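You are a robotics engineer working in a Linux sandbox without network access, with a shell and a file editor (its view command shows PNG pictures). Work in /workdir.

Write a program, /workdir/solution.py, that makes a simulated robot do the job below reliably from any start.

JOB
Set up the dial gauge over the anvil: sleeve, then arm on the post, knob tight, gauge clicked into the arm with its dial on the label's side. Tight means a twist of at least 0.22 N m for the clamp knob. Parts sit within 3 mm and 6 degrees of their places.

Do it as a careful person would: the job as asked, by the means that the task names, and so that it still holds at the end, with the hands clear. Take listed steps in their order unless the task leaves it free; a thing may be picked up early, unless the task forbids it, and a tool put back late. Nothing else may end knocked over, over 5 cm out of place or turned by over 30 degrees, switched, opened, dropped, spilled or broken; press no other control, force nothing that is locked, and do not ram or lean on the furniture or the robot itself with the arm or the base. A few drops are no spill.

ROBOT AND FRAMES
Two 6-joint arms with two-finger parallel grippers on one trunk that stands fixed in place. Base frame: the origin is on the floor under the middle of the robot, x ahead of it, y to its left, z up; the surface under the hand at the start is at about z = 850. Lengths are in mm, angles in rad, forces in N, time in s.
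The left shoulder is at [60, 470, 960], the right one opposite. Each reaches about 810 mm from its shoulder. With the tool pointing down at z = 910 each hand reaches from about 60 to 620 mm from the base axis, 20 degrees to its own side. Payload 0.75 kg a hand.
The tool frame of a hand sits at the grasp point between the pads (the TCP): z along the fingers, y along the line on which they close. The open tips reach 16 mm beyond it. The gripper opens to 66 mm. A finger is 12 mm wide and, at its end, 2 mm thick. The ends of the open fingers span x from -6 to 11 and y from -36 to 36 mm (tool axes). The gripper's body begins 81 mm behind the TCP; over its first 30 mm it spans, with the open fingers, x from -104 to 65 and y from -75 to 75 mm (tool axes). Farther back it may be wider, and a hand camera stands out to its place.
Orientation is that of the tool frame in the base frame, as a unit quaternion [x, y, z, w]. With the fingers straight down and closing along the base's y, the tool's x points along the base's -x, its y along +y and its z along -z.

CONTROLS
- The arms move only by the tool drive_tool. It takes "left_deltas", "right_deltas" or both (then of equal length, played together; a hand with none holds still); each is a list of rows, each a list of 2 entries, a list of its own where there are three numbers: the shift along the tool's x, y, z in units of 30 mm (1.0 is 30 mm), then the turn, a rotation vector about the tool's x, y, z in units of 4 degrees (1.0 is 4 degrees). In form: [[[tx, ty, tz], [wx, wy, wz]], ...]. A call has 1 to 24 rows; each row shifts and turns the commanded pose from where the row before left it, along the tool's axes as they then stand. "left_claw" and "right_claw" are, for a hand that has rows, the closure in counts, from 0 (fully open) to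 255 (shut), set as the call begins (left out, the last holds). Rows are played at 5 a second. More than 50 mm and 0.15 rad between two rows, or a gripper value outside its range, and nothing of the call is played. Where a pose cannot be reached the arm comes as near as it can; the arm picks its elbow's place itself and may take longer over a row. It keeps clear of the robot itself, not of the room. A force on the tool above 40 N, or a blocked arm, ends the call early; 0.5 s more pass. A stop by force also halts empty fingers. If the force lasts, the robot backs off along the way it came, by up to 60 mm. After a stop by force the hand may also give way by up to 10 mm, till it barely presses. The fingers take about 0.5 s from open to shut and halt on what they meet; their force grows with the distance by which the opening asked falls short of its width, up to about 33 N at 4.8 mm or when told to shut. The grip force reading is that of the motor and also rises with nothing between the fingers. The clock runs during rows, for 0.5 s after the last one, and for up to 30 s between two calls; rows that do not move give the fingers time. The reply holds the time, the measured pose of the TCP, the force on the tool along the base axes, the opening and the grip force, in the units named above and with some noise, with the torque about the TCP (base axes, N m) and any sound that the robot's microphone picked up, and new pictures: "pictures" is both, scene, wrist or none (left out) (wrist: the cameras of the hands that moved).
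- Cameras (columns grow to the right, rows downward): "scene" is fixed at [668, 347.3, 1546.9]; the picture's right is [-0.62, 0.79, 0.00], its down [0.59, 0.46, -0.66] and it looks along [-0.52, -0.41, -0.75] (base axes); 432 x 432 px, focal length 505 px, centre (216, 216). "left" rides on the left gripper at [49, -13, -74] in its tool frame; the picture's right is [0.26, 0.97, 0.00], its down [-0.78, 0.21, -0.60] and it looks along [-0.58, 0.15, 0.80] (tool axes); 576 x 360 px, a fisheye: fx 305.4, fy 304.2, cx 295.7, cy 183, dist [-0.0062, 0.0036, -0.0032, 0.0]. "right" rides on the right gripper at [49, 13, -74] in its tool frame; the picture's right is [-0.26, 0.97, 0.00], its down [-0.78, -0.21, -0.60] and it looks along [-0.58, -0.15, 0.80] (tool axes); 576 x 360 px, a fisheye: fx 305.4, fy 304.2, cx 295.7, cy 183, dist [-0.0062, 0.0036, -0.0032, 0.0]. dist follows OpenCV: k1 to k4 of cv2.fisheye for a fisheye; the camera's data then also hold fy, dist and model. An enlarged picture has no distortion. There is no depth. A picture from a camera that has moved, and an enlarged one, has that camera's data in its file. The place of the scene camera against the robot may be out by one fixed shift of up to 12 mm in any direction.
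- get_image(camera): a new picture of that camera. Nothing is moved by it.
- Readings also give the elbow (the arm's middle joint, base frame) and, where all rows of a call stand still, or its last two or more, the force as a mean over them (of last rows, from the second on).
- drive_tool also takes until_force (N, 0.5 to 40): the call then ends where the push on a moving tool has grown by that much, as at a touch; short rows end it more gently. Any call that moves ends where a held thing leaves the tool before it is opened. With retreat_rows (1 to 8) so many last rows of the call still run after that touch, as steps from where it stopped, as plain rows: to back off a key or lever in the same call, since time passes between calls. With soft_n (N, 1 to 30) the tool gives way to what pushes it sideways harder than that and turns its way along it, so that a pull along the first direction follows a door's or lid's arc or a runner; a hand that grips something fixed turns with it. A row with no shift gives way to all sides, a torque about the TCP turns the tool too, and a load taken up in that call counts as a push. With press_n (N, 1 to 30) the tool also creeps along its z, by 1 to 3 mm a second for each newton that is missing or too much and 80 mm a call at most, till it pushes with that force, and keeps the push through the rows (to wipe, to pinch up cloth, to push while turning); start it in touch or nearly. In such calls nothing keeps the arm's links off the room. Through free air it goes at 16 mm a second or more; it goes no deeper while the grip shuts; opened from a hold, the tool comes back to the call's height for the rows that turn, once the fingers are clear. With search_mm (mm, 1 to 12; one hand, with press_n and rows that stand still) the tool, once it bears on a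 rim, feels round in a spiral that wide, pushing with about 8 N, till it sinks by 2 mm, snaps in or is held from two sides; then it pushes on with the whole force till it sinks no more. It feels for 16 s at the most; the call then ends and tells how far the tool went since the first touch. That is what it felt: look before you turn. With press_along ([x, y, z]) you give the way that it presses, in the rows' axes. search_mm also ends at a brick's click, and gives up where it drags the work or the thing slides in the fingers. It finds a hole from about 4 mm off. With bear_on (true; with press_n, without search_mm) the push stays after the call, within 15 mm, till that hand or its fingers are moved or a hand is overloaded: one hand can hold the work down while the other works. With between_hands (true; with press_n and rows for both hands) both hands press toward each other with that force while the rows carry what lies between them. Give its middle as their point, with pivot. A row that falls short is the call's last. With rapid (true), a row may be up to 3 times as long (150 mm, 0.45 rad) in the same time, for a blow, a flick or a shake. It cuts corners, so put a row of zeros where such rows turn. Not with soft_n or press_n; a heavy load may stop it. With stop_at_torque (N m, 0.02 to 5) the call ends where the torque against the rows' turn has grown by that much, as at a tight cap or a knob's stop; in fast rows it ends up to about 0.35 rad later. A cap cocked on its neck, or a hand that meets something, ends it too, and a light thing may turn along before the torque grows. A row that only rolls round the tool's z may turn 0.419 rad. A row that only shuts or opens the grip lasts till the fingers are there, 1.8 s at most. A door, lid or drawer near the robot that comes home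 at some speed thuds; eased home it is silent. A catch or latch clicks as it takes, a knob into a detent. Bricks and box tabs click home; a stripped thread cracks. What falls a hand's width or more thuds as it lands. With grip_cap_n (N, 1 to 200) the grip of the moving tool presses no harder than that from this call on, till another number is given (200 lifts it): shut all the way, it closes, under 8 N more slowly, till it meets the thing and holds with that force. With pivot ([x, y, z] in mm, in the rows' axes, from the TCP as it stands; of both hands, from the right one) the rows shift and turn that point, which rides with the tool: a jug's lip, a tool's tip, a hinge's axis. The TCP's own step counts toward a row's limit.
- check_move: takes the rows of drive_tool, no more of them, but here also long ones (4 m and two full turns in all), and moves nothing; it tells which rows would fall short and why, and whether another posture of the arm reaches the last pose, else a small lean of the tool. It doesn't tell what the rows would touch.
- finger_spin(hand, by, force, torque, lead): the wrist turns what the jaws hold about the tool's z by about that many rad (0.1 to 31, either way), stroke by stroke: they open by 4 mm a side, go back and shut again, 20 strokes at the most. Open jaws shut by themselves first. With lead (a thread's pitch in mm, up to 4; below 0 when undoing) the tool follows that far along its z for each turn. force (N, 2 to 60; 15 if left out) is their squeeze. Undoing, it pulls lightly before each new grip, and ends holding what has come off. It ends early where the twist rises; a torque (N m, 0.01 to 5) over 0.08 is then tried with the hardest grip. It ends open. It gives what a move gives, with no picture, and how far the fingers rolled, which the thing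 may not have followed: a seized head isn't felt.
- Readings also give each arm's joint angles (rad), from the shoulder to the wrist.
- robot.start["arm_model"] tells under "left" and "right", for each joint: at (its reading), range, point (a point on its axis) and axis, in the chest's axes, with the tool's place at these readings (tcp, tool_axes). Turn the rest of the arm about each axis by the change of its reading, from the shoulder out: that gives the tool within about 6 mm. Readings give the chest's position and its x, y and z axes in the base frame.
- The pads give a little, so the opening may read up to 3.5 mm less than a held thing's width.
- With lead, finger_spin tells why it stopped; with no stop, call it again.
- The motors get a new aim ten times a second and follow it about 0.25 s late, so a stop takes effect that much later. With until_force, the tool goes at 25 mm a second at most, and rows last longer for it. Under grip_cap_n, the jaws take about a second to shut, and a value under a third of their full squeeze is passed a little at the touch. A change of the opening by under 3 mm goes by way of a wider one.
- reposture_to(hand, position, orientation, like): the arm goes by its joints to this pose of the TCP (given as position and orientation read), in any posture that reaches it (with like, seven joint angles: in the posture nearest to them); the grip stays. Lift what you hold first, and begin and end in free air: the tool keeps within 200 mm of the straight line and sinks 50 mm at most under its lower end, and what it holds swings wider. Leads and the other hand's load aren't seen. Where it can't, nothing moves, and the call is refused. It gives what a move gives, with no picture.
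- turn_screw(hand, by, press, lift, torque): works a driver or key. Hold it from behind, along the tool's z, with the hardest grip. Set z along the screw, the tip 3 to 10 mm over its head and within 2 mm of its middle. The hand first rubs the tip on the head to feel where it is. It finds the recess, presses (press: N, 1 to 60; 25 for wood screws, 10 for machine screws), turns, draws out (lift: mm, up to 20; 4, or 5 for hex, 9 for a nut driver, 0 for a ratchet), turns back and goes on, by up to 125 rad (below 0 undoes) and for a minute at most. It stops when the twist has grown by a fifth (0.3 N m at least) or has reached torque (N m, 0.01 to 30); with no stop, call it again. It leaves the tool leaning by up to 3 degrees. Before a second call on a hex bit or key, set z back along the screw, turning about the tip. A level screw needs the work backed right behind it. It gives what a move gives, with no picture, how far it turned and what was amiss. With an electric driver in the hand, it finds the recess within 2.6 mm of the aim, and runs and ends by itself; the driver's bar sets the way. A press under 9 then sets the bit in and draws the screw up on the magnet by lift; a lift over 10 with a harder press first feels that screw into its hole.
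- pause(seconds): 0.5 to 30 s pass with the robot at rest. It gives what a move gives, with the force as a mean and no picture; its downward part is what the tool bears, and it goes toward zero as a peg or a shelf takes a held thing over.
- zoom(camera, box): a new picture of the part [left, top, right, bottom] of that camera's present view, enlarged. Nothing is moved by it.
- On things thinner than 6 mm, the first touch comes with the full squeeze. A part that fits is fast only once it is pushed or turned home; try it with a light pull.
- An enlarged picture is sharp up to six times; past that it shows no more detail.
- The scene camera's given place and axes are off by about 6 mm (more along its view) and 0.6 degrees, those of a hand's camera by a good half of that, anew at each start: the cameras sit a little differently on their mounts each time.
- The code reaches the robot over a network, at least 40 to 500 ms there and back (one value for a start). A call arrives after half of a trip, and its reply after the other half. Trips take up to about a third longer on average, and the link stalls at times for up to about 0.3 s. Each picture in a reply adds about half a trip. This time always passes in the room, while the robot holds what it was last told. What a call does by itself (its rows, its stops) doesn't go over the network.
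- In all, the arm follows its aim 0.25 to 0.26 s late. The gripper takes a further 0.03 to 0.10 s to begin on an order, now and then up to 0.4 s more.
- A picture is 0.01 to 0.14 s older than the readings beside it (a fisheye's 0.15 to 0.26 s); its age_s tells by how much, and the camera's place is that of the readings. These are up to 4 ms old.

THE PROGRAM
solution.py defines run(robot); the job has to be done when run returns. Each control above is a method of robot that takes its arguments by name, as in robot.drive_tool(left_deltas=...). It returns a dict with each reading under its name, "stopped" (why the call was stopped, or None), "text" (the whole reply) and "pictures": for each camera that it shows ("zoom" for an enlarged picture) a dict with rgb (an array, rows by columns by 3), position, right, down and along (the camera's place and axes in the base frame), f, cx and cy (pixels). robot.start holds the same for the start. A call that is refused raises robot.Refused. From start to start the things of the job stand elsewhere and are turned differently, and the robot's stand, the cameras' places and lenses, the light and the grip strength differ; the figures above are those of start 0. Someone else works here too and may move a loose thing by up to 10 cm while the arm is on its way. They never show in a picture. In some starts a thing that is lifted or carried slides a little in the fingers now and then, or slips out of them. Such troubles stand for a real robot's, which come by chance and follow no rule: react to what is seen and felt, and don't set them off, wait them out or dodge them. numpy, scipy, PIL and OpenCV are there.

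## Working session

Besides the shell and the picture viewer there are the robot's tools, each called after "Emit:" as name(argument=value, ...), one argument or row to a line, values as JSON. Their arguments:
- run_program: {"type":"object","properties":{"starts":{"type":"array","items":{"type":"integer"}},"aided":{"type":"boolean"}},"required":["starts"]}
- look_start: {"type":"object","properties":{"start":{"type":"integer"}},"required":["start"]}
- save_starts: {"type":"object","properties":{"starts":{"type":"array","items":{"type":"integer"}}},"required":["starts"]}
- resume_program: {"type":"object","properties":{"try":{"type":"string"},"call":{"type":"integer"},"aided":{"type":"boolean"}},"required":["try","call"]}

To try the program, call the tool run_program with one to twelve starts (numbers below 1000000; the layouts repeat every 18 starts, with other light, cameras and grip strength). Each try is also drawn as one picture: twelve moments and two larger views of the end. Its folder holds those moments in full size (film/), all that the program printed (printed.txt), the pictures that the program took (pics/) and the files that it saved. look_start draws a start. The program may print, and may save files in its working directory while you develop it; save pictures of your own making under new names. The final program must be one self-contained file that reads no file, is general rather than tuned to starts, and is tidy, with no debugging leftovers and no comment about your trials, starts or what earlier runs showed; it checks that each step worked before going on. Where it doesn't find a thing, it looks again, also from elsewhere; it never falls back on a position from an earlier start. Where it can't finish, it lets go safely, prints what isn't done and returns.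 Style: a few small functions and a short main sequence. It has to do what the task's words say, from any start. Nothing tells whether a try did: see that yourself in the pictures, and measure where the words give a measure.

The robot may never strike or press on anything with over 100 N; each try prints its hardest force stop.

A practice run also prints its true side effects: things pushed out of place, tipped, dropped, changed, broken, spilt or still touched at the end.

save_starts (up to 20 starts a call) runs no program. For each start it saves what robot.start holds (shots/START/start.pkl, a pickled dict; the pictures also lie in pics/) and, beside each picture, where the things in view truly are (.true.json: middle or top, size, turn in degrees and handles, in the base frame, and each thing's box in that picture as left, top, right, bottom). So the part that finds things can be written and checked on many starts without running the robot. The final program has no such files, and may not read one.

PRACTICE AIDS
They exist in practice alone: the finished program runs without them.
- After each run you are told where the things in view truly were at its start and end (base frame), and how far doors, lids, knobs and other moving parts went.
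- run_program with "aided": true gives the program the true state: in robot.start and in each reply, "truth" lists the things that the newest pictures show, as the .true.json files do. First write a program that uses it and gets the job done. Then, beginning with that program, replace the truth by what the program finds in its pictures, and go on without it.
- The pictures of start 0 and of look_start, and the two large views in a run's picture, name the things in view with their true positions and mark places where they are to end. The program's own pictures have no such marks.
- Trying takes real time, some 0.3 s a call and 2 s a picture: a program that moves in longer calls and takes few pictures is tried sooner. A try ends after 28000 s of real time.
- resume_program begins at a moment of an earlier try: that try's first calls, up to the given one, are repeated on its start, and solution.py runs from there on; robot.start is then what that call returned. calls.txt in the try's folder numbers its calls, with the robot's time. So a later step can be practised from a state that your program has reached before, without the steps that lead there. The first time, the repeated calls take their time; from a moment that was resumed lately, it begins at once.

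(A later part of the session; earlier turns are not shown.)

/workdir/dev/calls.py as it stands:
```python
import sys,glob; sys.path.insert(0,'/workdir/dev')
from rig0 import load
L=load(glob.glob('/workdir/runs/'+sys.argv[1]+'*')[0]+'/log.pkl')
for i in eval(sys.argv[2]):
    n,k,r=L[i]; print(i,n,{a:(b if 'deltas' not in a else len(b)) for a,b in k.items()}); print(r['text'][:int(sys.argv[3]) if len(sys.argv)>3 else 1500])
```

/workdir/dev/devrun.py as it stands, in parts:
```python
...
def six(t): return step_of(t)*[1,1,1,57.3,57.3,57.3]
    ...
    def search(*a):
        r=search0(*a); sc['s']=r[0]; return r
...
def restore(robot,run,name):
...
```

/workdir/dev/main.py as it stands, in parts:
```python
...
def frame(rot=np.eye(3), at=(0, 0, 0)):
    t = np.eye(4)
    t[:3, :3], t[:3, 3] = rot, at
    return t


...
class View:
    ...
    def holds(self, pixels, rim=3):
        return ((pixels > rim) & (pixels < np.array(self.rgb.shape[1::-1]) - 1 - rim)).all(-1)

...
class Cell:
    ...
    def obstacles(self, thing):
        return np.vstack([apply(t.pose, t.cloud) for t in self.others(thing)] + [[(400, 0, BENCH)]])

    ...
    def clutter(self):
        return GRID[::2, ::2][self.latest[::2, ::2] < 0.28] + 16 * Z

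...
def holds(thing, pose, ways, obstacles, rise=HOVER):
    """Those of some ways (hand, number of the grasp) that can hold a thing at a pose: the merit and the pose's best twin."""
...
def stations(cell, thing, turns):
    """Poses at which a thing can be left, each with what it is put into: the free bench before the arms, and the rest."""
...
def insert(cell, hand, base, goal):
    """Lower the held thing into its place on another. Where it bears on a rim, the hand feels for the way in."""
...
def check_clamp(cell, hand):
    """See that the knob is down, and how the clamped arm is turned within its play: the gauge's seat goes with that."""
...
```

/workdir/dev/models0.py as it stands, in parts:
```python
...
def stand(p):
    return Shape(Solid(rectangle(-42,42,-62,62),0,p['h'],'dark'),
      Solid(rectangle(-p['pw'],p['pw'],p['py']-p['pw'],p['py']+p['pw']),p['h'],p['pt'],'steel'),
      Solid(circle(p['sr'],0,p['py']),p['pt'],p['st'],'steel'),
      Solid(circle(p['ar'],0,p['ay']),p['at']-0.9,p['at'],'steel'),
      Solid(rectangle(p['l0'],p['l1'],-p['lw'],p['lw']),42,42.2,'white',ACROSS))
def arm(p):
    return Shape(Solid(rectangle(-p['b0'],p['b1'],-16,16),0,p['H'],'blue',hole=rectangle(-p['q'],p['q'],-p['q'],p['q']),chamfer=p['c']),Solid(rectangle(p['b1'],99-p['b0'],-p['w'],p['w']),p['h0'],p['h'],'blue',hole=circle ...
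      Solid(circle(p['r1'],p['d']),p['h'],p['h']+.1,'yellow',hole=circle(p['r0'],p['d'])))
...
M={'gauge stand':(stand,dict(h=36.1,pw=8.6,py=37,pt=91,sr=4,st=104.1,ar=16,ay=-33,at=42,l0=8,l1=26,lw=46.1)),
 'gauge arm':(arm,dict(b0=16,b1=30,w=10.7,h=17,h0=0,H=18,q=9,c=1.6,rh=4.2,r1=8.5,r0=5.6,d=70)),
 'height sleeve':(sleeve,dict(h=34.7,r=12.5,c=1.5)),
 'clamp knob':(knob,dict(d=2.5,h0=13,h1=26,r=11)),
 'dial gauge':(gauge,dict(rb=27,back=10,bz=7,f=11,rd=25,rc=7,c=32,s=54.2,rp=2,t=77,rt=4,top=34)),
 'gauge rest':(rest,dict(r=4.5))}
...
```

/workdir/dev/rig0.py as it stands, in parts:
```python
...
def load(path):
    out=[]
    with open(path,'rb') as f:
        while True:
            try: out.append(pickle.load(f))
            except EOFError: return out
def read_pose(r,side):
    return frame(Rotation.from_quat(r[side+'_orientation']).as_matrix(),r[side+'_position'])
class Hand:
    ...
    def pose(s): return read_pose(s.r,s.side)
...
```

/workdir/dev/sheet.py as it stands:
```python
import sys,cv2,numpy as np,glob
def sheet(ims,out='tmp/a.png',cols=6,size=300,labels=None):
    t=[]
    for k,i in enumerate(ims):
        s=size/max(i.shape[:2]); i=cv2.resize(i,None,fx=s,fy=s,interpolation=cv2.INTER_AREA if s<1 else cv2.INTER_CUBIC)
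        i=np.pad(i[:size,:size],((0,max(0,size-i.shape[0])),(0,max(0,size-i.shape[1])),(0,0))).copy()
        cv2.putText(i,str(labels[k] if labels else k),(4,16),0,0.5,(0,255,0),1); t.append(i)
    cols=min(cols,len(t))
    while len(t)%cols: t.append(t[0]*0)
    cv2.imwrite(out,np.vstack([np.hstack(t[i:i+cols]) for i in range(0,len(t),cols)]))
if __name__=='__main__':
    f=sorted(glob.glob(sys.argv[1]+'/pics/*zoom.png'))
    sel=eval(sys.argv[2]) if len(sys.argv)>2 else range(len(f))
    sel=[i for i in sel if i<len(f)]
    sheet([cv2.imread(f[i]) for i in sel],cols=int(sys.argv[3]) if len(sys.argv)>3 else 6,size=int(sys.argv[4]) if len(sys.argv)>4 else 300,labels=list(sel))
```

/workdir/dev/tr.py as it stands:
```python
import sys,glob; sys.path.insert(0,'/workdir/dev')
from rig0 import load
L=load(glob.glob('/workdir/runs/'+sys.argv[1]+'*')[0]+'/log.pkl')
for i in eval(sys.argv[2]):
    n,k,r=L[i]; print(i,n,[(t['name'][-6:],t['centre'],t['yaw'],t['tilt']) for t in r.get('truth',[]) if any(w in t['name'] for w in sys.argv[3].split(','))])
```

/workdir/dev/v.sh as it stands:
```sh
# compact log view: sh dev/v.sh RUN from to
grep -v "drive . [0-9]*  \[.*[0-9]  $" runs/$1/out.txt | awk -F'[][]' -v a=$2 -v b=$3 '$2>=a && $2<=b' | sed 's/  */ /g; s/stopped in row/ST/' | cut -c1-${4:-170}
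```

```bash
cd /workdir && python3 dev/tr.py 030_start4 'range(119,124)' 'arm,knob'; python3 dev/calls.py 030_start4 '[121]' 3000 | tail -4 | cut -c1-300; ls runs/030_start4/film; python3 - <<'E'
import sys,glob,cv2; sys.path.insert(0,'/workdir/dev')
from sheet import sheet
f=['runs/030_start4/ov/120.jpg','runs/030_start4/ov/125.jpg']+['runs/030_start0/ov/%03d.jpg'%n for n in (5,10,48,71)]
import os; print([x for x in f if not os.path.exists(x)], sorted(os.listdir('runs/030_start0/ov'))[:5])
f=[x for x in f if os.path.exists(x)]
sheet([cv2.imread(x) for x in f],out='/workdir/tmp/a.png',cols=3,size=480,labels=[x[9:] for x in f])
E
sh dev/v.sh 030_start10 50 70; sh dev/v.sh 030_start10 0 20 | grep "scan" | cut -c1-110;  sh dev/v.sh 030_start0 0 10 | cut -c1-110
```

```text
119 drive_tool [('ge arm', [262.0, -192.0, 915.0], -91.0, 0), ('p knob', [274.0, -74.0, 863.0], -169.0, 0)]
120 zoom [('ge arm', [262.0, -192.0, 915.0], -91.0, 0), ('p knob', [274.0, -74.0, 863.0], -169.0, 0)]
121 drive_tool [('ge arm', [244.0, -86.0, 866.0], -63.0, 90), ('p knob', [279.0, -43.0, 863.0], 172.0, 0)]
122 drive_tool [('ge arm', [244.0, -86.0, 866.0], -63.0, 90), ('p knob', [279.0, -43.0, 863.0], 172.0, 0)]
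123 drive_tool [('ge arm', [244.0, -86.0, 866.0], -63.0, 90), ('p knob', [279.0, -43.0, 863.0], 172.0, 0)]
right joints allow a turn about the tool's z of: [0.524, -5.585]
chest position: [-0.0, -0.1, 960.1]
chest axes: [[1.0, 0.0, 0.0], [0.0, 1.0, 0.0], [0.0, 0.0, 1.0]]
stopped in row 9 (right hand): the held thing left the tool; the commanded pose is now the measured one
00_0s.png
01_23s.png
02_58s.png
03_85s.png
04_113s.png
05_143s.png
06_171s.png
07_212s.png
08_252s.png
09_321s.png
10_389s.png
11_472s.png
[] ['005.jpg', '010.jpg', '015.jpg', '018.jpg', '023.jpg']
[51] see l sleeve 0.73 251 [ 0.0 -0.0 0.1 -0.0 -0.1 0.0] 
[51] see l stand 0.88 308 [ 0.0 -0.3 0.0 -0.0 0.0 -0.0] 
[51] miss 0.7 up 0.5 ang 0.2
[52] drive l 23 {'press_n': 4} [456.2 4.8 964.8] err [ 0.3 -0.6 -7.2] F [ 8.9 -7.0 6.5] tq 0.11 w 32.6 
[52] miss 0.9 up 48.9 ang 1.0
[53] drive l 8 {'press_n': 8, 'search_mm': 3} [457.0 4.7 954.2] err [0.0 0.0 0.0] F [ 0.1 -0.2 1.6] tq 0.02 w 32.6 ST 8 (left hand): it sank and bears again, or is held f
[53] miss 2.0 up 38.3 ang 1.9
[54] drive l 8 {'press_n': 8, 'search_mm': 3} [459.7 1.3 909.7] err [ 0.0 -0.0 0.0] F [ 3.9 -4.2 0.3] tq -0.01 w 32.6 ST 8 (left hand): it sank and bears again, or is hel
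[55] see l sleeve 0.66 124 [-1.5 5.4 6.9 1.7 0.3 0.0] 
[55] see l stand 0.70 270 [ 1.5 0.6 0.5 -0.0 0.1 0.7] 
[55] miss 0.8 up -0.0 ang 0.4
[55] RELEASE left
[58] INSPECT left sleeve
[61] see l stand 0.84 429 [-0.9 -1.0 -0.2 0.0 -0.0 -0.9] 
[61] see l sleeve 0.92 117 [ 0.0 3.9 -1.2 -2.6 -0.1 0.1] 
[61] seated True [ 1.0 -1.4 0.3 -2.3 2.2 105.2] true [456.0, 3.0, 907.0] yaw 179.0 tilt 0
[61] FIT_PART arm
[61] checkpoint fit_partarm
[61] NEXT_MOVE arm
[61] TROUBLE next_move neither hand can take the arm
[61] TROUBLE fit_part neither hand can take the arm
[5] scan l stand 0.68 [451.9 -41.2 850.0] [-3.2 2.4 3.7] hint [451.9 -41.2] 2s
[10] scan r stand 0.73 [442.6 -42.4 845.1] [ 0.8 4.3 -1.9] hint [442.6 -42.4] 2s
[10] scan l rest 0.60 [ 445.7 -173.8 848.1] [-0.6 -0.1 1.4] hint [ 445.7 -173.8] 2s
[10] scan l sleeve 0.26 - hint None 4s
[10] scan l arm 0.77 [349.6 -11.1 850.6] [ -0.4 0.2 117.7] hint [349.6 -11.1] 4s
[10] scan l knob 0.42 - hint None 3s
[10] scan l gauge 0.16 [454.8 84.2 861.0] [ 40.7 83.6 -41.1] hint [454.8 84.2] 15s
[10] scan r sleeve 0.29 - hint None 6s
[10] scan r knob 0.40 - hint None 4s
[15] scan l sleeve 0.23 - hint None 11s
[15] scan l knob 0.35 - hint None 8s
[18] scan l sleeve 0.85 [327.7 145.9 845.3] [ 0.0 -0.8 2.2] hint [327.7 145.9] 5s
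[18] scan l knob 0.39 - hint None 5s
[0] FIND_STAND
[5] scan l stand 0.68 [408.9 9.4 853.5] [-1.8 -0.4 2.8] hint [408.9 9.4] 7s
[10] scan r stand 0.71 [403.7 24.7 851.6] [ 0.3 -0.7 3.4] hint [403.7 24.7] 2s
[10] scan l rest 0.30 - hint None 1s
[10] scan l sleeve 0.77 [423.4 213.6 847.6] [ 0.4 -0.8 -6.8] hint [423.4 213.6] 3s
[10] scan l arm 0.65 [263.1 -44.3 849.7] [-0.3 0.2 94.1] hint [263.1 -44.3] 6s
[10] scan l knob 0.80 [408.9 145.6 847.7] [-0.1 0.0 3.0] hint [408.9 145.6] 5s
[10] scan l gauge 0.47 - hint [641.1 -66.9] 10s
[10] scan r rest 0.75 [ 393.3 -118.7 849.0] [ 0.0 -0.6 1.6] hint [ 393.3 -118.7] 6s
[10] scan r gauge 0.16 - hint [641.1 -66.9] 19s
[10] FIND gauge
```

View /workdir/tmp/a.png

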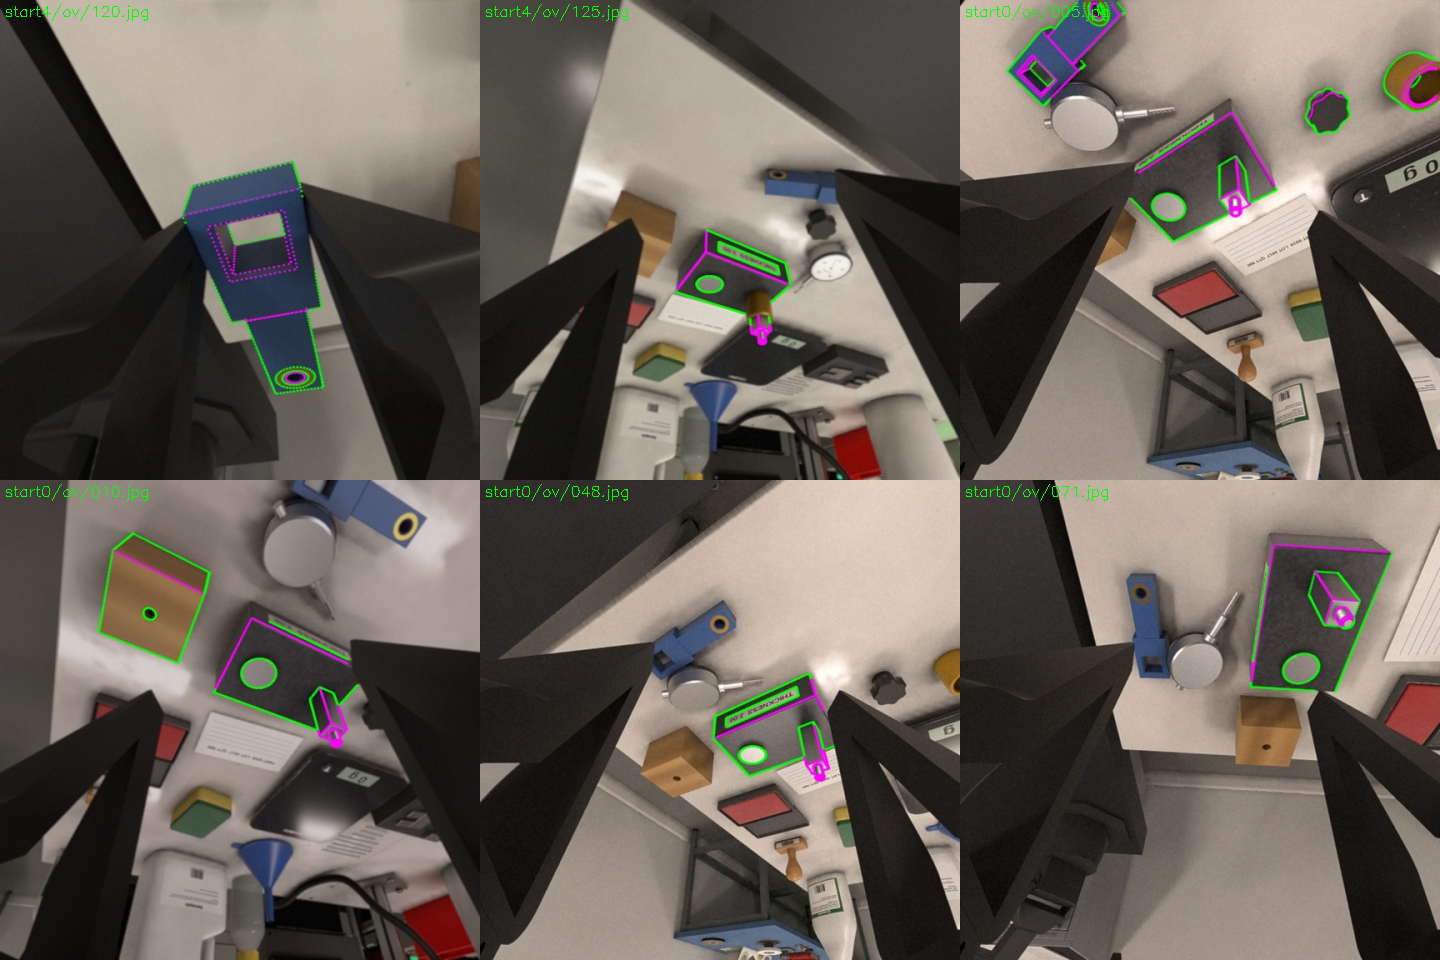

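```bash
cd /workdir
export OMP_NUM_THREADS=1 OPENBLAS_NUM_THREADS=1; python3 - <<'E'
import sys,re; sys.path.insert(0,'/workdir/dev')
from devrun import *
from rig0 import load,read_pose
for run in ('030_start12','030_start14','029_start17','030_start2','030_start5'):
    L=load(f'runs/{run}/log.pkl'); t=open(f'runs/{run}/out.txt').read(); a=int(re.search(r'\[(\d+)\] TIGHTEN',t)[1]); side=re.search(r'(left|right) lean',t)[1]
    D=[]
    for n,k,r in L[a:]:
        if r.get(side+'_width',66)<40 and side+'_deltas' in k and np.abs(np.array(k[side+'_deltas'])[:,1]).max()>.5:
            P=read_pose(r,side); M=np.array(r[side+'_wrist_torque']); D.append((-P[:3,2]@M,M[2],np.hypot(*M[:2]),np.hypot(*r[side+'_contact_force'][:2])))
    D=np.array(D); np.set_printoptions(precision=2)
    print(run,'tool z: mean %.2f sd %.3f | world z: mean %.2f sd %.3f max %.2f | bend %.2f'%(D[:-10,0].mean(),D[:-10,0].std(),D[:-10,1].mean(),D[:-10,1].std(),D[:-10,1].max(),D[:-10,2].mean()))
    print('  tool ',D[-12:,0]); print('  world',D[-12:,1])
cell=restore(None,'030_start10','fit_partarm'); p=cell.arm
np.set_printoptions(precision=1)
print([(t.name,t.pose[:3,3]) for t in cell.things if t.pose is not None], [(h.offset,six(frame(h.twist))[3:]) for h in cell.hands])
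obs=cell.obstacles(p); ways=list(product(cell.hands,range(len(p.grasps))))
here=holds(p,p.pose,ways,obs); there=holds(p,cell.stand.pose@p.seat,[(h,k) for h,k in ways if p.grasps[k].fits],obs,36)
print(len(here),len(there),len(list(stations(cell,p,12))),len(holds(p,p.pose,ways,np.vstack([obs,cell.clutter()]))))
im=np.hstack([np.nan_to_num(cell.palest),np.nan_to_num(cell.latest)]); cv2.imwrite('tmp/a.png',np.clip(im*200,0,255).astype(np.uint8))
E
```

```text
030_start12 tool z: mean 0.08 sd 0.121 | world z: mean 0.12 sd 0.037 max 0.18 | bend 0.20
  tool  [-0.02 -0.01  0.08  0.12 -0.10  0.01  0.08  0.13  0.14  0.08  0.04  0.59]
  world [0.11 0.04 0.10 0.13 0.01 0.09 0.38 0.22 0.13 0.10 0.34 0.66]
030_start14 tool z: mean 0.04 sd 0.092 | world z: mean 0.12 sd 0.026 max 0.18 | bend 0.21
  tool  [-0.00  0.08  0.07  0.21  0.25  0.22  0.28  0.08  0.18  0.28  0.23  0.41]
  world [0.15 0.10 0.11 0.13 0.15 0.16 0.15 0.13 0.18 0.18 0.14 0.17]
029_start17 tool z: mean -0.00 sd 0.090 | world z: mean 0.13 sd 0.032 max 0.22 | bend 0.25
  tool  [-0.04 -0.02 -0.05  0.05 -0.03 -0.08 -0.14 -0.05  0.11  0.07  0.39  0.48]
  world [0.19 0.13 0.12 0.10 0.12 0.13 0.13 0.24 0.39 0.13 0.61 0.62]
030_start2 tool z: mean 0.03 sd 0.041 | world z: mean 0.12 sd 0.023 max 0.17 | bend 0.57
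  tool  [0.11 0.03 0.06 0.04 0.05 0.06 0.01 0.19 0.26 0.32 0.32 0.43]
  world [0.15 0.13 0.13 0.12 0.13 0.14 0.12 0.28 0.31 0.38 0.39 0.50]
030_start5 tool z: mean 0.12 sd 0.026 | world z: mean 0.12 sd 0.028 max 0.24 | bend 0.32
  tool  [0.18 0.24 0.32 0.30 0.10 0.16 0.12 0.16 0.13 0.15 0.22 0.70]
  world [0.17 0.24 0.31 0.29 0.11 0.16 0.11 0.15 0.11 0.13 0.20 0.70]
[('stand', array([457.4, -36.2, 850.0])), ('rest', array([ 445.7, -173.8,  850.0])), ('arm', array([349.6, -11.1, 850.0])), ('knob', array([ 318.3, -125.8,  850.0])), ('gauge', array([454.7,  84.2, 860.0]))] [(array([ 1.7, -0.4, -3.2]), array([ 3.8, -3.1, -2.6])), (array([ 2.8,  4.9, -0.0]), array([-0.7, -4.3,  3.0]))]
96 20 0 96
```

```bash
cd /workdir; ls; ls src dev; wc -l src/*; cat build.sh; cat solution.py
```

```text
build.sh
dev
pics
runs
shots
solution.py
src
start0
tmp
dev:
__pycache__
ba.py
calls.py
det1.py
det2.py
det3.py
det4.py
det5.py
det6.py
det7.py
devrun.py
draw.py
dry.py
ed.py
err1.py
fing.py
fr1.py
fr2.py
hand1.py
kin.py
knobstat.py
main.py
meas0.py
meas1.py
models0.py
ovs.py
plan1.py
plan2.py
plan3.py
replay.py
rig0.py
sheet.py
sol_full.py
sol_lookouts.py
stud.py
t1.py
tr.py
v.sh
v1.py
vis.py

src:
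a_head.py
b_kin.py
c_vis.py
d_things.py
e_hand.py
f_look.py
f_m_find.py
g_plan.py
h_steps.py
i_knob.py
j_run.py
   24 src/a_head.py
   84 src/b_kin.py
  277 src/c_vis.py
  100 src/d_things.py
  188 src/e_hand.py
  119 src/f_look.py
  154 src/f_m_find.py
  135 src/g_plan.py
  168 src/h_steps.py
  111 src/i_knob.py
   80 src/j_run.py
 1440 total
cd /workdir; cat $(ls src/*.py | LC_ALL=C sort) > dev/main.py
import sys; sys.path.insert(0,'/workdir/dev')
import devrun, main
def run(robot):
    main.run(devrun.hook(robot))
```

```bash
cd /workdir; cat src/a_head.py src/b_kin.py src/c_vis.py
```

```text
"""Set up the dial gauge over the anvil: sleeve, arm, clamp knob, gauge.

The things are found by fitting models of them to the edges in the hand cameras' pictures. Lengths are in mm,
angles in rad, and poses are 4 x 4 frames.
"""
from collections import namedtuple
from copy import copy
from functools import lru_cache
from itertools import product

import cv2
import numpy as np
from scipy.spatial import ConvexHull, cKDTree
from scipy.spatial.transform import Rotation


class Trouble(Exception):
    """A step did not work."""


class Impasse(Trouble):
    """A step did not work, and another try would go the same way."""


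# ---------------------------------------------------------------- frames

X, Y, Z = np.eye(3)


def unit(v):
    return v / np.maximum(np.linalg.norm(v, axis=-1, keepdims=True), 1e-12)


def frame(rot=np.eye(3), at=(0, 0, 0)):
    t = np.eye(4)
    t[:3, :3], t[:3, 3] = rot, at
    return t


def shift(x=0.0, y=0.0, z=0.0):
    return frame(at=(x, y, z))


def turn(axis, angle):
    c, s = np.cos(angle), np.sin(angle)
    x, y, z = axis
    return frame(c * np.eye(3) + s * np.array([[0, -z, y], [z, 0, -x], [-y, x, 0]])
                 + (1 - c) * np.outer(axis, axis))


def inv(t):
    return frame(t[:3, :3].T, -t[:3, :3].T @ t[:3, 3])


def apply(t, points):
    return np.asarray(points, float) @ t[:3, :3].T + t[:3, 3]


def motion(step):
    """The frame of a shift and a rotation vector (six numbers)."""
    return frame(Rotation.from_rotvec(step[3:]).as_matrix(), step[:3])


def step_of(t):
    return np.r_[t[:3, 3], Rotation.from_matrix(t[:3, :3]).as_rotvec()]


def rigid(t):
    """A frame, freed of the rounding errors that chains of products build up."""
    return motion(step_of(t))


def wrap(angle):
    return (angle + np.pi) % (2 * np.pi) - np.pi


def yaw_of(t):
    return np.arctan2(t[1, 0], t[0, 0])


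# ---------------------------------------------------------------- arm kinematics

SHOULDER = {"left": np.array([60.0, 470, 960]), "right": np.array([60.0, -470, 960])}
ELBOW_OFFSET, UPPER_ARM, FOREARM, WRIST = 59.55, 300.0, 300.0, 199.75
JOINT_LOW = np.array([-3.0, -1.7, 0.40, -2.9, -1.75, -2.95])
JOINT_HIGH = np.array([3.0, 1.18, 2.9, 2.9, 2.13, 2.95])


def forward(side, q):
    return (frame(at=SHOULDER[side]) @ turn(Z, q[0]) @ turn(Y, q[1]) @ shift(ELBOW_OFFSET, 0, UPPER_ARM)
            @ turn(Y, q[2]) @ shift(z=FOREARM) @ turn(Z, q[3]) @ turn(Y, q[4]) @ turn(Z, q[5]) @ shift(z=WRIST))


def inverse(side, pose):
    """Joint angles for a tool pose (elbow up, wrist bent down); a pose out of reach gets a straight elbow."""
    w = pose[:3, 3] - WRIST * pose[:3, 2] - SHOULDER[side]
    upper, lean = np.hypot(ELBOW_OFFSET, UPPER_ARM), np.arctan2(ELBOW_OFFSET, UPPER_ARM)
    bend = np.arccos(np.clip((w @ w - upper ** 2 - FOREARM ** 2) / (2 * upper * FOREARM), -1, 1))
    waist = np.arctan2(w[1], w[0])
    lift = (np.arctan2(np.hypot(w[0], w[1]), w[2]) - lean
            - np.arctan2(FOREARM * np.sin(bend), upper + FOREARM * np.cos(bend)))
    r = (turn(Z, waist) @ turn(Y, lift + lean + bend))[:3, :3].T @ pose[:3, :3]
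    return np.array([waist, lift, bend + lean, np.arctan2(r[1, 2], r[0, 2]),
                     np.arccos(np.clip(r[2, 2], -1, 1)), np.arctan2(r[2, 1], -r[2, 0])])


def joint_margin(q):
    return min((q - JOINT_LOW).min(), (JOINT_HIGH - q).min(), q[4] - 0.25)

# ---------------------------------------------------------------- shapes

# Each finish: brightness and yellowness against the bench top (log ratios), and how far its brightness can be trusted.
FINISH = {"bench": (0.0, 0.0, 0.35), "dark": (-1.3, 0.0, 0.3), "hole": (-1.8, 0.0, 0.5), "steel": (-0.2, 0.0, 0.55),
          "white": (0.1, 0.0, 0.2), "yellow": (-0.6, 1.2, 0.5), "blue": (-0.7, -0.7, 0.4), "wood": (-0.4, 0.6, 0.4)}


def edge_points(edges, place):
    """Points along edges (two ends, two face normals, whether the faces blend), with what their edge has."""
    p, q, f, g, smooth = (np.array(v) for v in zip(*edges))
    counts = np.maximum(1, (np.linalg.norm(q - p, axis=1) / 1.5 + 0.37).astype(int))
    k = np.repeat(np.arange(len(p)), counts)
    share = np.concatenate([(np.arange(n) + 0.5) / n for n in counts])
    rot = place[:3, :3].T
    return apply(place, p[k] + share[:, None] * (q - p)[k]), unit(q - p)[k] @ rot, np.stack([f, g], 1)[k] @ rot, smooth[k]


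class Solid:
    """A prism along the z of its place, perhaps with a chamfered hole: points on its edges, and what it hides."""

    def __init__(self, outline, low, high, finish, place=np.eye(4), hole=None, chamfer=0.0, glossy=False):
        self.low, self.high, self.finish, self.local = low, high, FINISH[finish], inv(place)
        loops = [np.asarray(outline, float)] + ([] if hole is None else [np.asarray(hole, float)[::-1]])
        self.corners = np.vstack(loops)
        self.sides = np.vstack([np.roll(loop, -1, 0) - loop for loop in loops])
        edges = []
        for loop, sunk in zip(loops, (0, chamfer)):
            a = np.c_[loop, np.zeros(len(loop))]
            b = np.roll(a, -1, 0)
            normals = unit(np.cross(b - a, Z))
            mouth = a.mean(0) + (a - a.mean(0)) * (1 + sunk / abs((a[0] - a.mean(0)) @ normals[0])) + high * Z
            for i, n in enumerate(normals):
                edges.append((a[i] + (high - sunk) * Z, b[i] + (high - sunk) * Z, n, Z, False))
                if sunk:
                    edges.append((mouth[i - 1], mouth[i], Z, Z, False))
                if high - low > 1:
                    edges.append((a[i] + low * Z, b[i] + low * Z, n, -Z, False))
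                    edges.append((a[i] + low * Z, a[i] + (high - sunk) * Z, n, normals[i - 1], n @ normals[i - 1] > 0.5))
        self.points, self.tangents, self.faces, self.smooth = edge_points(edges, place)
        self.glossy = np.full(len(self.points), glossy)

    def moved(self, pose, edged=True):
        """The solid at another place. Without edges it only hides what is behind it."""
        solid = copy(self)
        solid.local, solid.points = self.local @ inv(pose), apply(pose, self.points)
        solid.tangents, solid.faces = self.tangents @ pose[:3, :3].T, edged * self.faces @ pose[:3, :3].T
        return solid

    def entry(self, eye, rays):
        """Where along each ray it enters the solid (inf for a miss)."""
        eye, rays = apply(self.local, eye), rays @ self.local[:3, :3].T + 1e-9
        to, across = self.corners - eye[:2], self.sides[:, ::-1] * (1, -1)
        rate = rays[:, :2] @ across.T
        wall = (to * across).sum(1) / rate
        share = (np.outer(rays[:, 1], to[:, 0]) - np.outer(rays[:, 0], to[:, 1])) / rate
        crossed, height = (share >= 0) & (share < 1), eye[2] + wall * rays[:, 2:]
        cap = (np.where(rays[:, 2] < 0, self.high, self.low) - eye[2]) / rays[:, 2]
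        on_cap = ((crossed & (wall > cap[:, None])).sum(1) % 2 == 1) & (cap > 0)
        on_wall = crossed & (wall > 0) & (height > self.low) & (height < self.high)
        return np.minimum(np.where(on_cap, cap, np.inf), np.where(on_wall, wall, np.inf).min(1))


class Lump:
    """The convex hull of some points, to be used like a Solid."""

    def __init__(self, corners, finish):
        hull, self.finish = ConvexHull(corners), FINISH[finish]
        self.corners, self.planes = hull.points, hull.equations
        edges = [(*hull.points[np.intersect1d(hull.simplices[i], hull.simplices[j])], self.planes[i, :3], self.planes[j, :3], True)
                 for i, near in enumerate(hull.neighbors) for j in near if i < j and self.planes[i, :3] @ self.planes[j, :3] < 0.999]
        self.points, self.tangents, self.faces, self.smooth = edge_points(edges, np.eye(4))
        self.glossy = np.full(len(self.points), False)

    def entry(self, eye, rays):
        rate = rays @ self.planes[:, :3].T + 1e-12
        t = -(self.planes[:, :3] @ eye + self.planes[:, 3]) / rate
        first = np.where(rate < 0, t, -np.inf).max(1)
        return np.where((first > 0) & (first < np.where(rate > 0, t, np.inf).min(1)), first, np.inf)

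    def distance(self, points):
        return (points @ self.planes[:, :3].T + self.planes[:, 3]).max(1).min(initial=np.inf)


def circle(radius, x=0.0, y=0.0, lobes=0, depth=0.0):
    n = 70 if radius > 10 else 36
    a = np.arange(n) * 2 * np.pi / n
    r = radius - depth * (1 - np.cos(lobes * a)) / 2
    return np.c_[x + r * np.cos(a), y + r * np.sin(a)]


def rectangle(x0, x1, y0, y1):
    return [(x0, y0), (x1, y0), (x1, y1), (x0, y1)]


class Shape:
    def __init__(self, *solids):
        self.solids = solids
        for name in ("points", "tangents", "faces", "smooth", "glossy"):
            setattr(self, name, np.concatenate([getattr(s, name) for s in solids]))


# ---------------------------------------------------------------- pictures

class View:
    """An enlarged picture with its camera."""

    def __init__(self, picture):
        self.rgb = picture["rgb"]
        axes = np.column_stack([picture["right"], picture["down"], picture["along"]])
        self.pose = frame(Rotation.from_matrix(axes).as_matrix(), picture["position"])
        self.f, self.centre = picture["f"], np.array([picture["cx"], picture["cy"]]) - 0.5
        r, g, b = self.rgb.astype(np.float32).transpose(2, 0, 1) + 12
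        light = (r + g + b) / 3
        self.tone = np.dstack([light, (r + g) / 2 - b]) / cv2.GaussianBlur(light, (0, 0), 25)[..., None]
        self.blurred = {}

    def project(self, points):
        return self.centre + self.f * points[..., :2] / np.maximum(points[..., 2:], 1e-3)

    def rays(self, pixels):
        return np.concatenate([(pixels - self.centre) / self.f, np.ones(pixels.shape[:-1] + (1,))], -1)

    def holds(self, pixels, rim=3):
        return ((pixels > rim) & (pixels < np.array(self.rgb.shape[1::-1]) - 1 - rim)).all(-1)

    def sample(self, pixels, blur):
        if blur not in self.blurred:
            self.blurred[blur] = cv2.GaussianBlur(self.tone, (0, 0), blur)
        p = pixels.astype(np.float32)
        return cv2.remap(self.blurred[blur], p[..., 0], p[..., 1], cv2.INTER_LINEAR, borderMode=cv2.BORDER_REPLICATE)


def first_hits(things, rays):
    """For rays from the camera: the depth, the finish and the number of the first of the things that each meets."""
    depth, finish = np.full(len(rays), np.inf), np.tile(FINISH["bench"], (len(rays), 1))
    which = np.full(len(rays), -1)
    for k, (shape, pose) in enumerate(things):
        eye, turned = inv(pose)[:3, 3], rays @ pose[:3, :3]
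        for solid in shape.solids:
            t = solid.entry(eye, turned)
            nearer = t < depth
            depth[nearer], finish[nearer], which[nearer] = t[nearer], solid.finish, k
    return depth, finish, which


class Edges:
    """The edge points of a shape that a view shows, and the step in tone to be expected at each."""

    def __init__(self, view, shape, pose, others=(), most=500):
        # A glossy face that is seen at a flat angle mirrors the bench and shows no edge of its own.
        facing = np.einsum("nij,nj->ni", shape.faces, unit(inv(pose)[:3, 3] - shape.points)) > 0.4 * shape.glossy[:, None]
        points = apply(pose, shape.points)
        keep = np.flatnonzero(np.where(shape.smooth, facing[:, 0] != facing[:, 1], facing.any(1))
                              & (points[:, 2] > 15) & view.holds(view.project(points)))
        keep = keep[np.linspace(0, len(keep) - 1, min(most, len(keep))).astype(int)]
        self.view, self.points, self.tangents = view, shape.points[keep], shape.tangents[keep]
        points, pixels, normals = self.placed(pose)
        rays = view.rays(np.vstack([pixels + 1.5 * normals, pixels - 1.5 * normals]))
        depth, finish, _ = (v.reshape(2, len(keep), *v.shape[1:]) for v in first_hits([(shape, pose), *others], rays))
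        before = (points[:, 2] - 1.0 - depth) * view.f / points[:, 2]
        seen = (before.max(0) < 12) & (before.min(0) < 1.5)
        if others:
            rays = view.rays(np.vstack([pixels + k * normals for k in (-8, 8)]))
            seen &= first_hits(others, rays)[0].reshape(2, -1).min(0) > points[:, 2]
        step = finish[0, :, :2] - finish[1, :, :2]
        step[np.abs(step[:, 0]) < finish[:, :, 2].sum(0), 0] = 0
        step[:, 0] *= np.where(step[:, 1] == 0, 1, 0.3)
        self.points, self.tangents, self.step = self.points[seen], self.tangents[seen], unit(step[seen])
        self.signed = self.step.any(1)

    def placed(self, pose):
        points = apply(pose, self.points)
        pixels = self.view.project(points)
        along = unit(self.view.project(points + 0.1 * self.tangents @ pose[:3, :3].T) - pixels)
        return points, pixels, np.c_[along[:, 1], -along[:, 0]]

    def strength(self, pixels, normals, reach):
        """How well the picture shows each expected step, at places up to reach pixels to either side."""
        stride = max(0.5, reach / 10)
        offsets = np.arange(-round(reach / stride) - 2, round(reach / stride) + 3) * stride
        tone = self.view.sample(pixels[:, None] + offsets[:, None] * normals[:, None], max(0.9, 0.8 * stride))
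        slope = (tone[:, 2:] - tone[:, :-2]) * max(1.0, 0.9 / stride)
        signed = np.maximum((slope * self.step[:, None]).sum(2), 0)
        return offsets[1:-1], np.where(self.signed[:, None], signed, np.abs(slope[..., 0]))

    def match(self, pose, reach):
        """For each point: how far off the picture's edge lies, its weight, and how a change of pose moves the point."""
        points, pixels, normals = self.placed(pose)
        offsets, strength = self.strength(pixels, normals, reach)
        before, peak, after = strength[:, :-2], strength[:, 1:-1], strength[:, 2:]
        merit = np.where((peak >= before) & (peak > after), np.sqrt(peak), 0) * np.exp(-0.7 * (offsets[1:-1] / reach) ** 2)
        at = np.arange(len(points)), merit.argmax(1)
        bend = np.minimum(before[at] - 2 * peak[at] + after[at], -1e-9)
        off = offsets[1:-1][at[1]] + np.clip((before[at] - after[at]) / bend / 2, -0.5, 0.5) * (offsets[1] - offsets[0])
        weight = np.clip(peak[at] / 0.12 - 0.15, 0, 1) * (merit[at] > 0) * np.where(self.signed, 1, 0.5)
        pull = np.c_[normals, -(normals * points[:, :2]).sum(1) / points[:, 2]] * self.view.f / points[:, 2:]
        pull = pull @ pose[:3, :3]
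        return off, weight, np.c_[pull, np.cross(self.points, pull)]

    def agreement(self, pose, reach):
        """The share of the points that have an edge of the picture close by."""
        if len(self.points) < 15:
            return 0.0
        off, weight, _ = self.match(pose, reach)
        return (weight * np.exp(-(2 * off / reach) ** 2)).sum() / np.where(self.signed, 1, 0.5).sum()


def doubt(pose, across, up, tilt, yaw, pivot=None):
    """The prior for a pose that may be out by so many mm and degrees, along and about the room's axes at a pivot."""
    axes = np.kron(np.eye(2), pose[:3, :3])
    if pivot is not None:
        axes[:3, 3:] = np.cross(pose[:3, :3].T, pivot - pose[:3, 3]).T
    return axes.T @ np.diag(1 / np.r_[across, across, up, np.radians([tilt, tilt, yaw])] ** 2) @ axes


def fit(view, shape, guess, prior, others=(), reaches=(12, 8, 5, 3, 2)):
    """The pose of a shape in the camera's frame, drawn to the picture's edges, and the share of them that fits."""
    pose = guess = rigid(guess)
    for reach in reaches:
        edges = Edges(view, shape, pose, others)
        if len(edges.points) < 15:
            return pose, 0.0
        for _ in range(3):
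            off, weight, jacobian = edges.match(pose, reach)
            change, away = np.zeros(6), step_of(inv(guess) @ pose)
            for width in (1.0, 0.5, 0.3):
                w = weight / (1 + ((off - jacobian @ change) / (width * reach)) ** 2) ** 2 / (1 + reach ** 2 / 4)
                change = np.linalg.solve(jacobian.T @ (w[:, None] * jacobian) + prior, jacobian.T @ (w * off) - prior @ away)
            pose = pose @ motion(change)
    return pose, edges.agreement(pose, 3)


class Slopes:
    """The steps in tone of some images, for finding an outline by trying it at many shifts."""

    PAD = 70

    def __init__(self, *tones):
        slopes = [np.nan_to_num(np.dstack(np.gradient(cv2.GaussianBlur(t, (0, 0), 1.0), axis=(1, 0)))) for t in tones]
        self.slopes = [np.pad(s / (np.linalg.norm(s, axis=2, keepdims=True) + 0.04), [(self.PAD,) * 2] * 2 + [(0, 0)]) for s in slopes]
        self.known = {}

    def response(self, angle, step):
        """How much each pixel, in the best of the images, looks like a step in the direction of an angle."""
        if (angle, step) not in self.known:
            mixes = np.kron(turn(Z, -angle)[:2, :2], step if any(step) else (1, 0))
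            across, along = np.array([cv2.transform(slope, mixes) for slope in self.slopes]).transpose(3, 0, 1, 2)
            fitting = np.maximum(across, 0) ** 2 if any(step) else 0.5 * across ** 2
            self.known[angle, step] = (fitting - 0.6 * along ** 2).max(0)
        return self.known[angle, step]

    def vote(self, pixels, normals, steps, span):
        """The mean response of some edge points at shifts of up to span (columns, rows)."""
        angles = np.round(np.arctan2(normals[:, 1], normals[:, 0]) * 8 / np.pi) * np.pi / 8
        total = sum(self.response(angle, tuple(np.round(step * 2) / 2))[v:v + 2 * span[1] + 1, u:u + 2 * span[0] + 1]
                    for (u, v), angle, step in zip(np.rint(pixels).astype(int) + self.PAD - span, angles, steps))
        return total / np.where(steps.any(1), 1, 0.5).sum()


def locate(view, shape, guess, prior, others, angle):
    """As fit, for a guess that may be off by the given angle as the camera sees it."""
    edges = Edges(view, shape, guess, others, most=160)
    if len(edges.points) < 15:
        return guess, 0.0
    points, pixels, normals = edges.placed(guess)
    shrink = float(np.clip(np.ptp(pixels, axis=0).max() / 70, 2, 6))
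    tone = cv2.resize(view.tone, None, fx=1 / shrink, fy=1 / shrink, interpolation=cv2.INTER_AREA)
    span, middle = min(int(angle * view.f / shrink) + 1, Slopes.PAD - 2), points.mean(0)
    fits = [fit(view, shape, guess, prior, others, (5, 3, 2))]
    votes = Slopes(tone).vote((pixels + 0.5) / shrink - 0.5, normals, edges.step, (span, span))
    for _ in range(2):
        v, u = np.unravel_index(votes.argmax(), votes.shape)
        moved = view.rays(view.project(middle) + (np.array([u, v]) - span) * shrink) * middle[2]
        fits.append(fit(view, shape, shift(*(moved - middle)) @ guess, prior, others, (18, 12, 8, 5, 3, 2)))
        votes[max(v - 3, 0):v + 4, max(u - 3, 0):u + 4] = 0
    return max(fits, key=lambda f: f[1])
```

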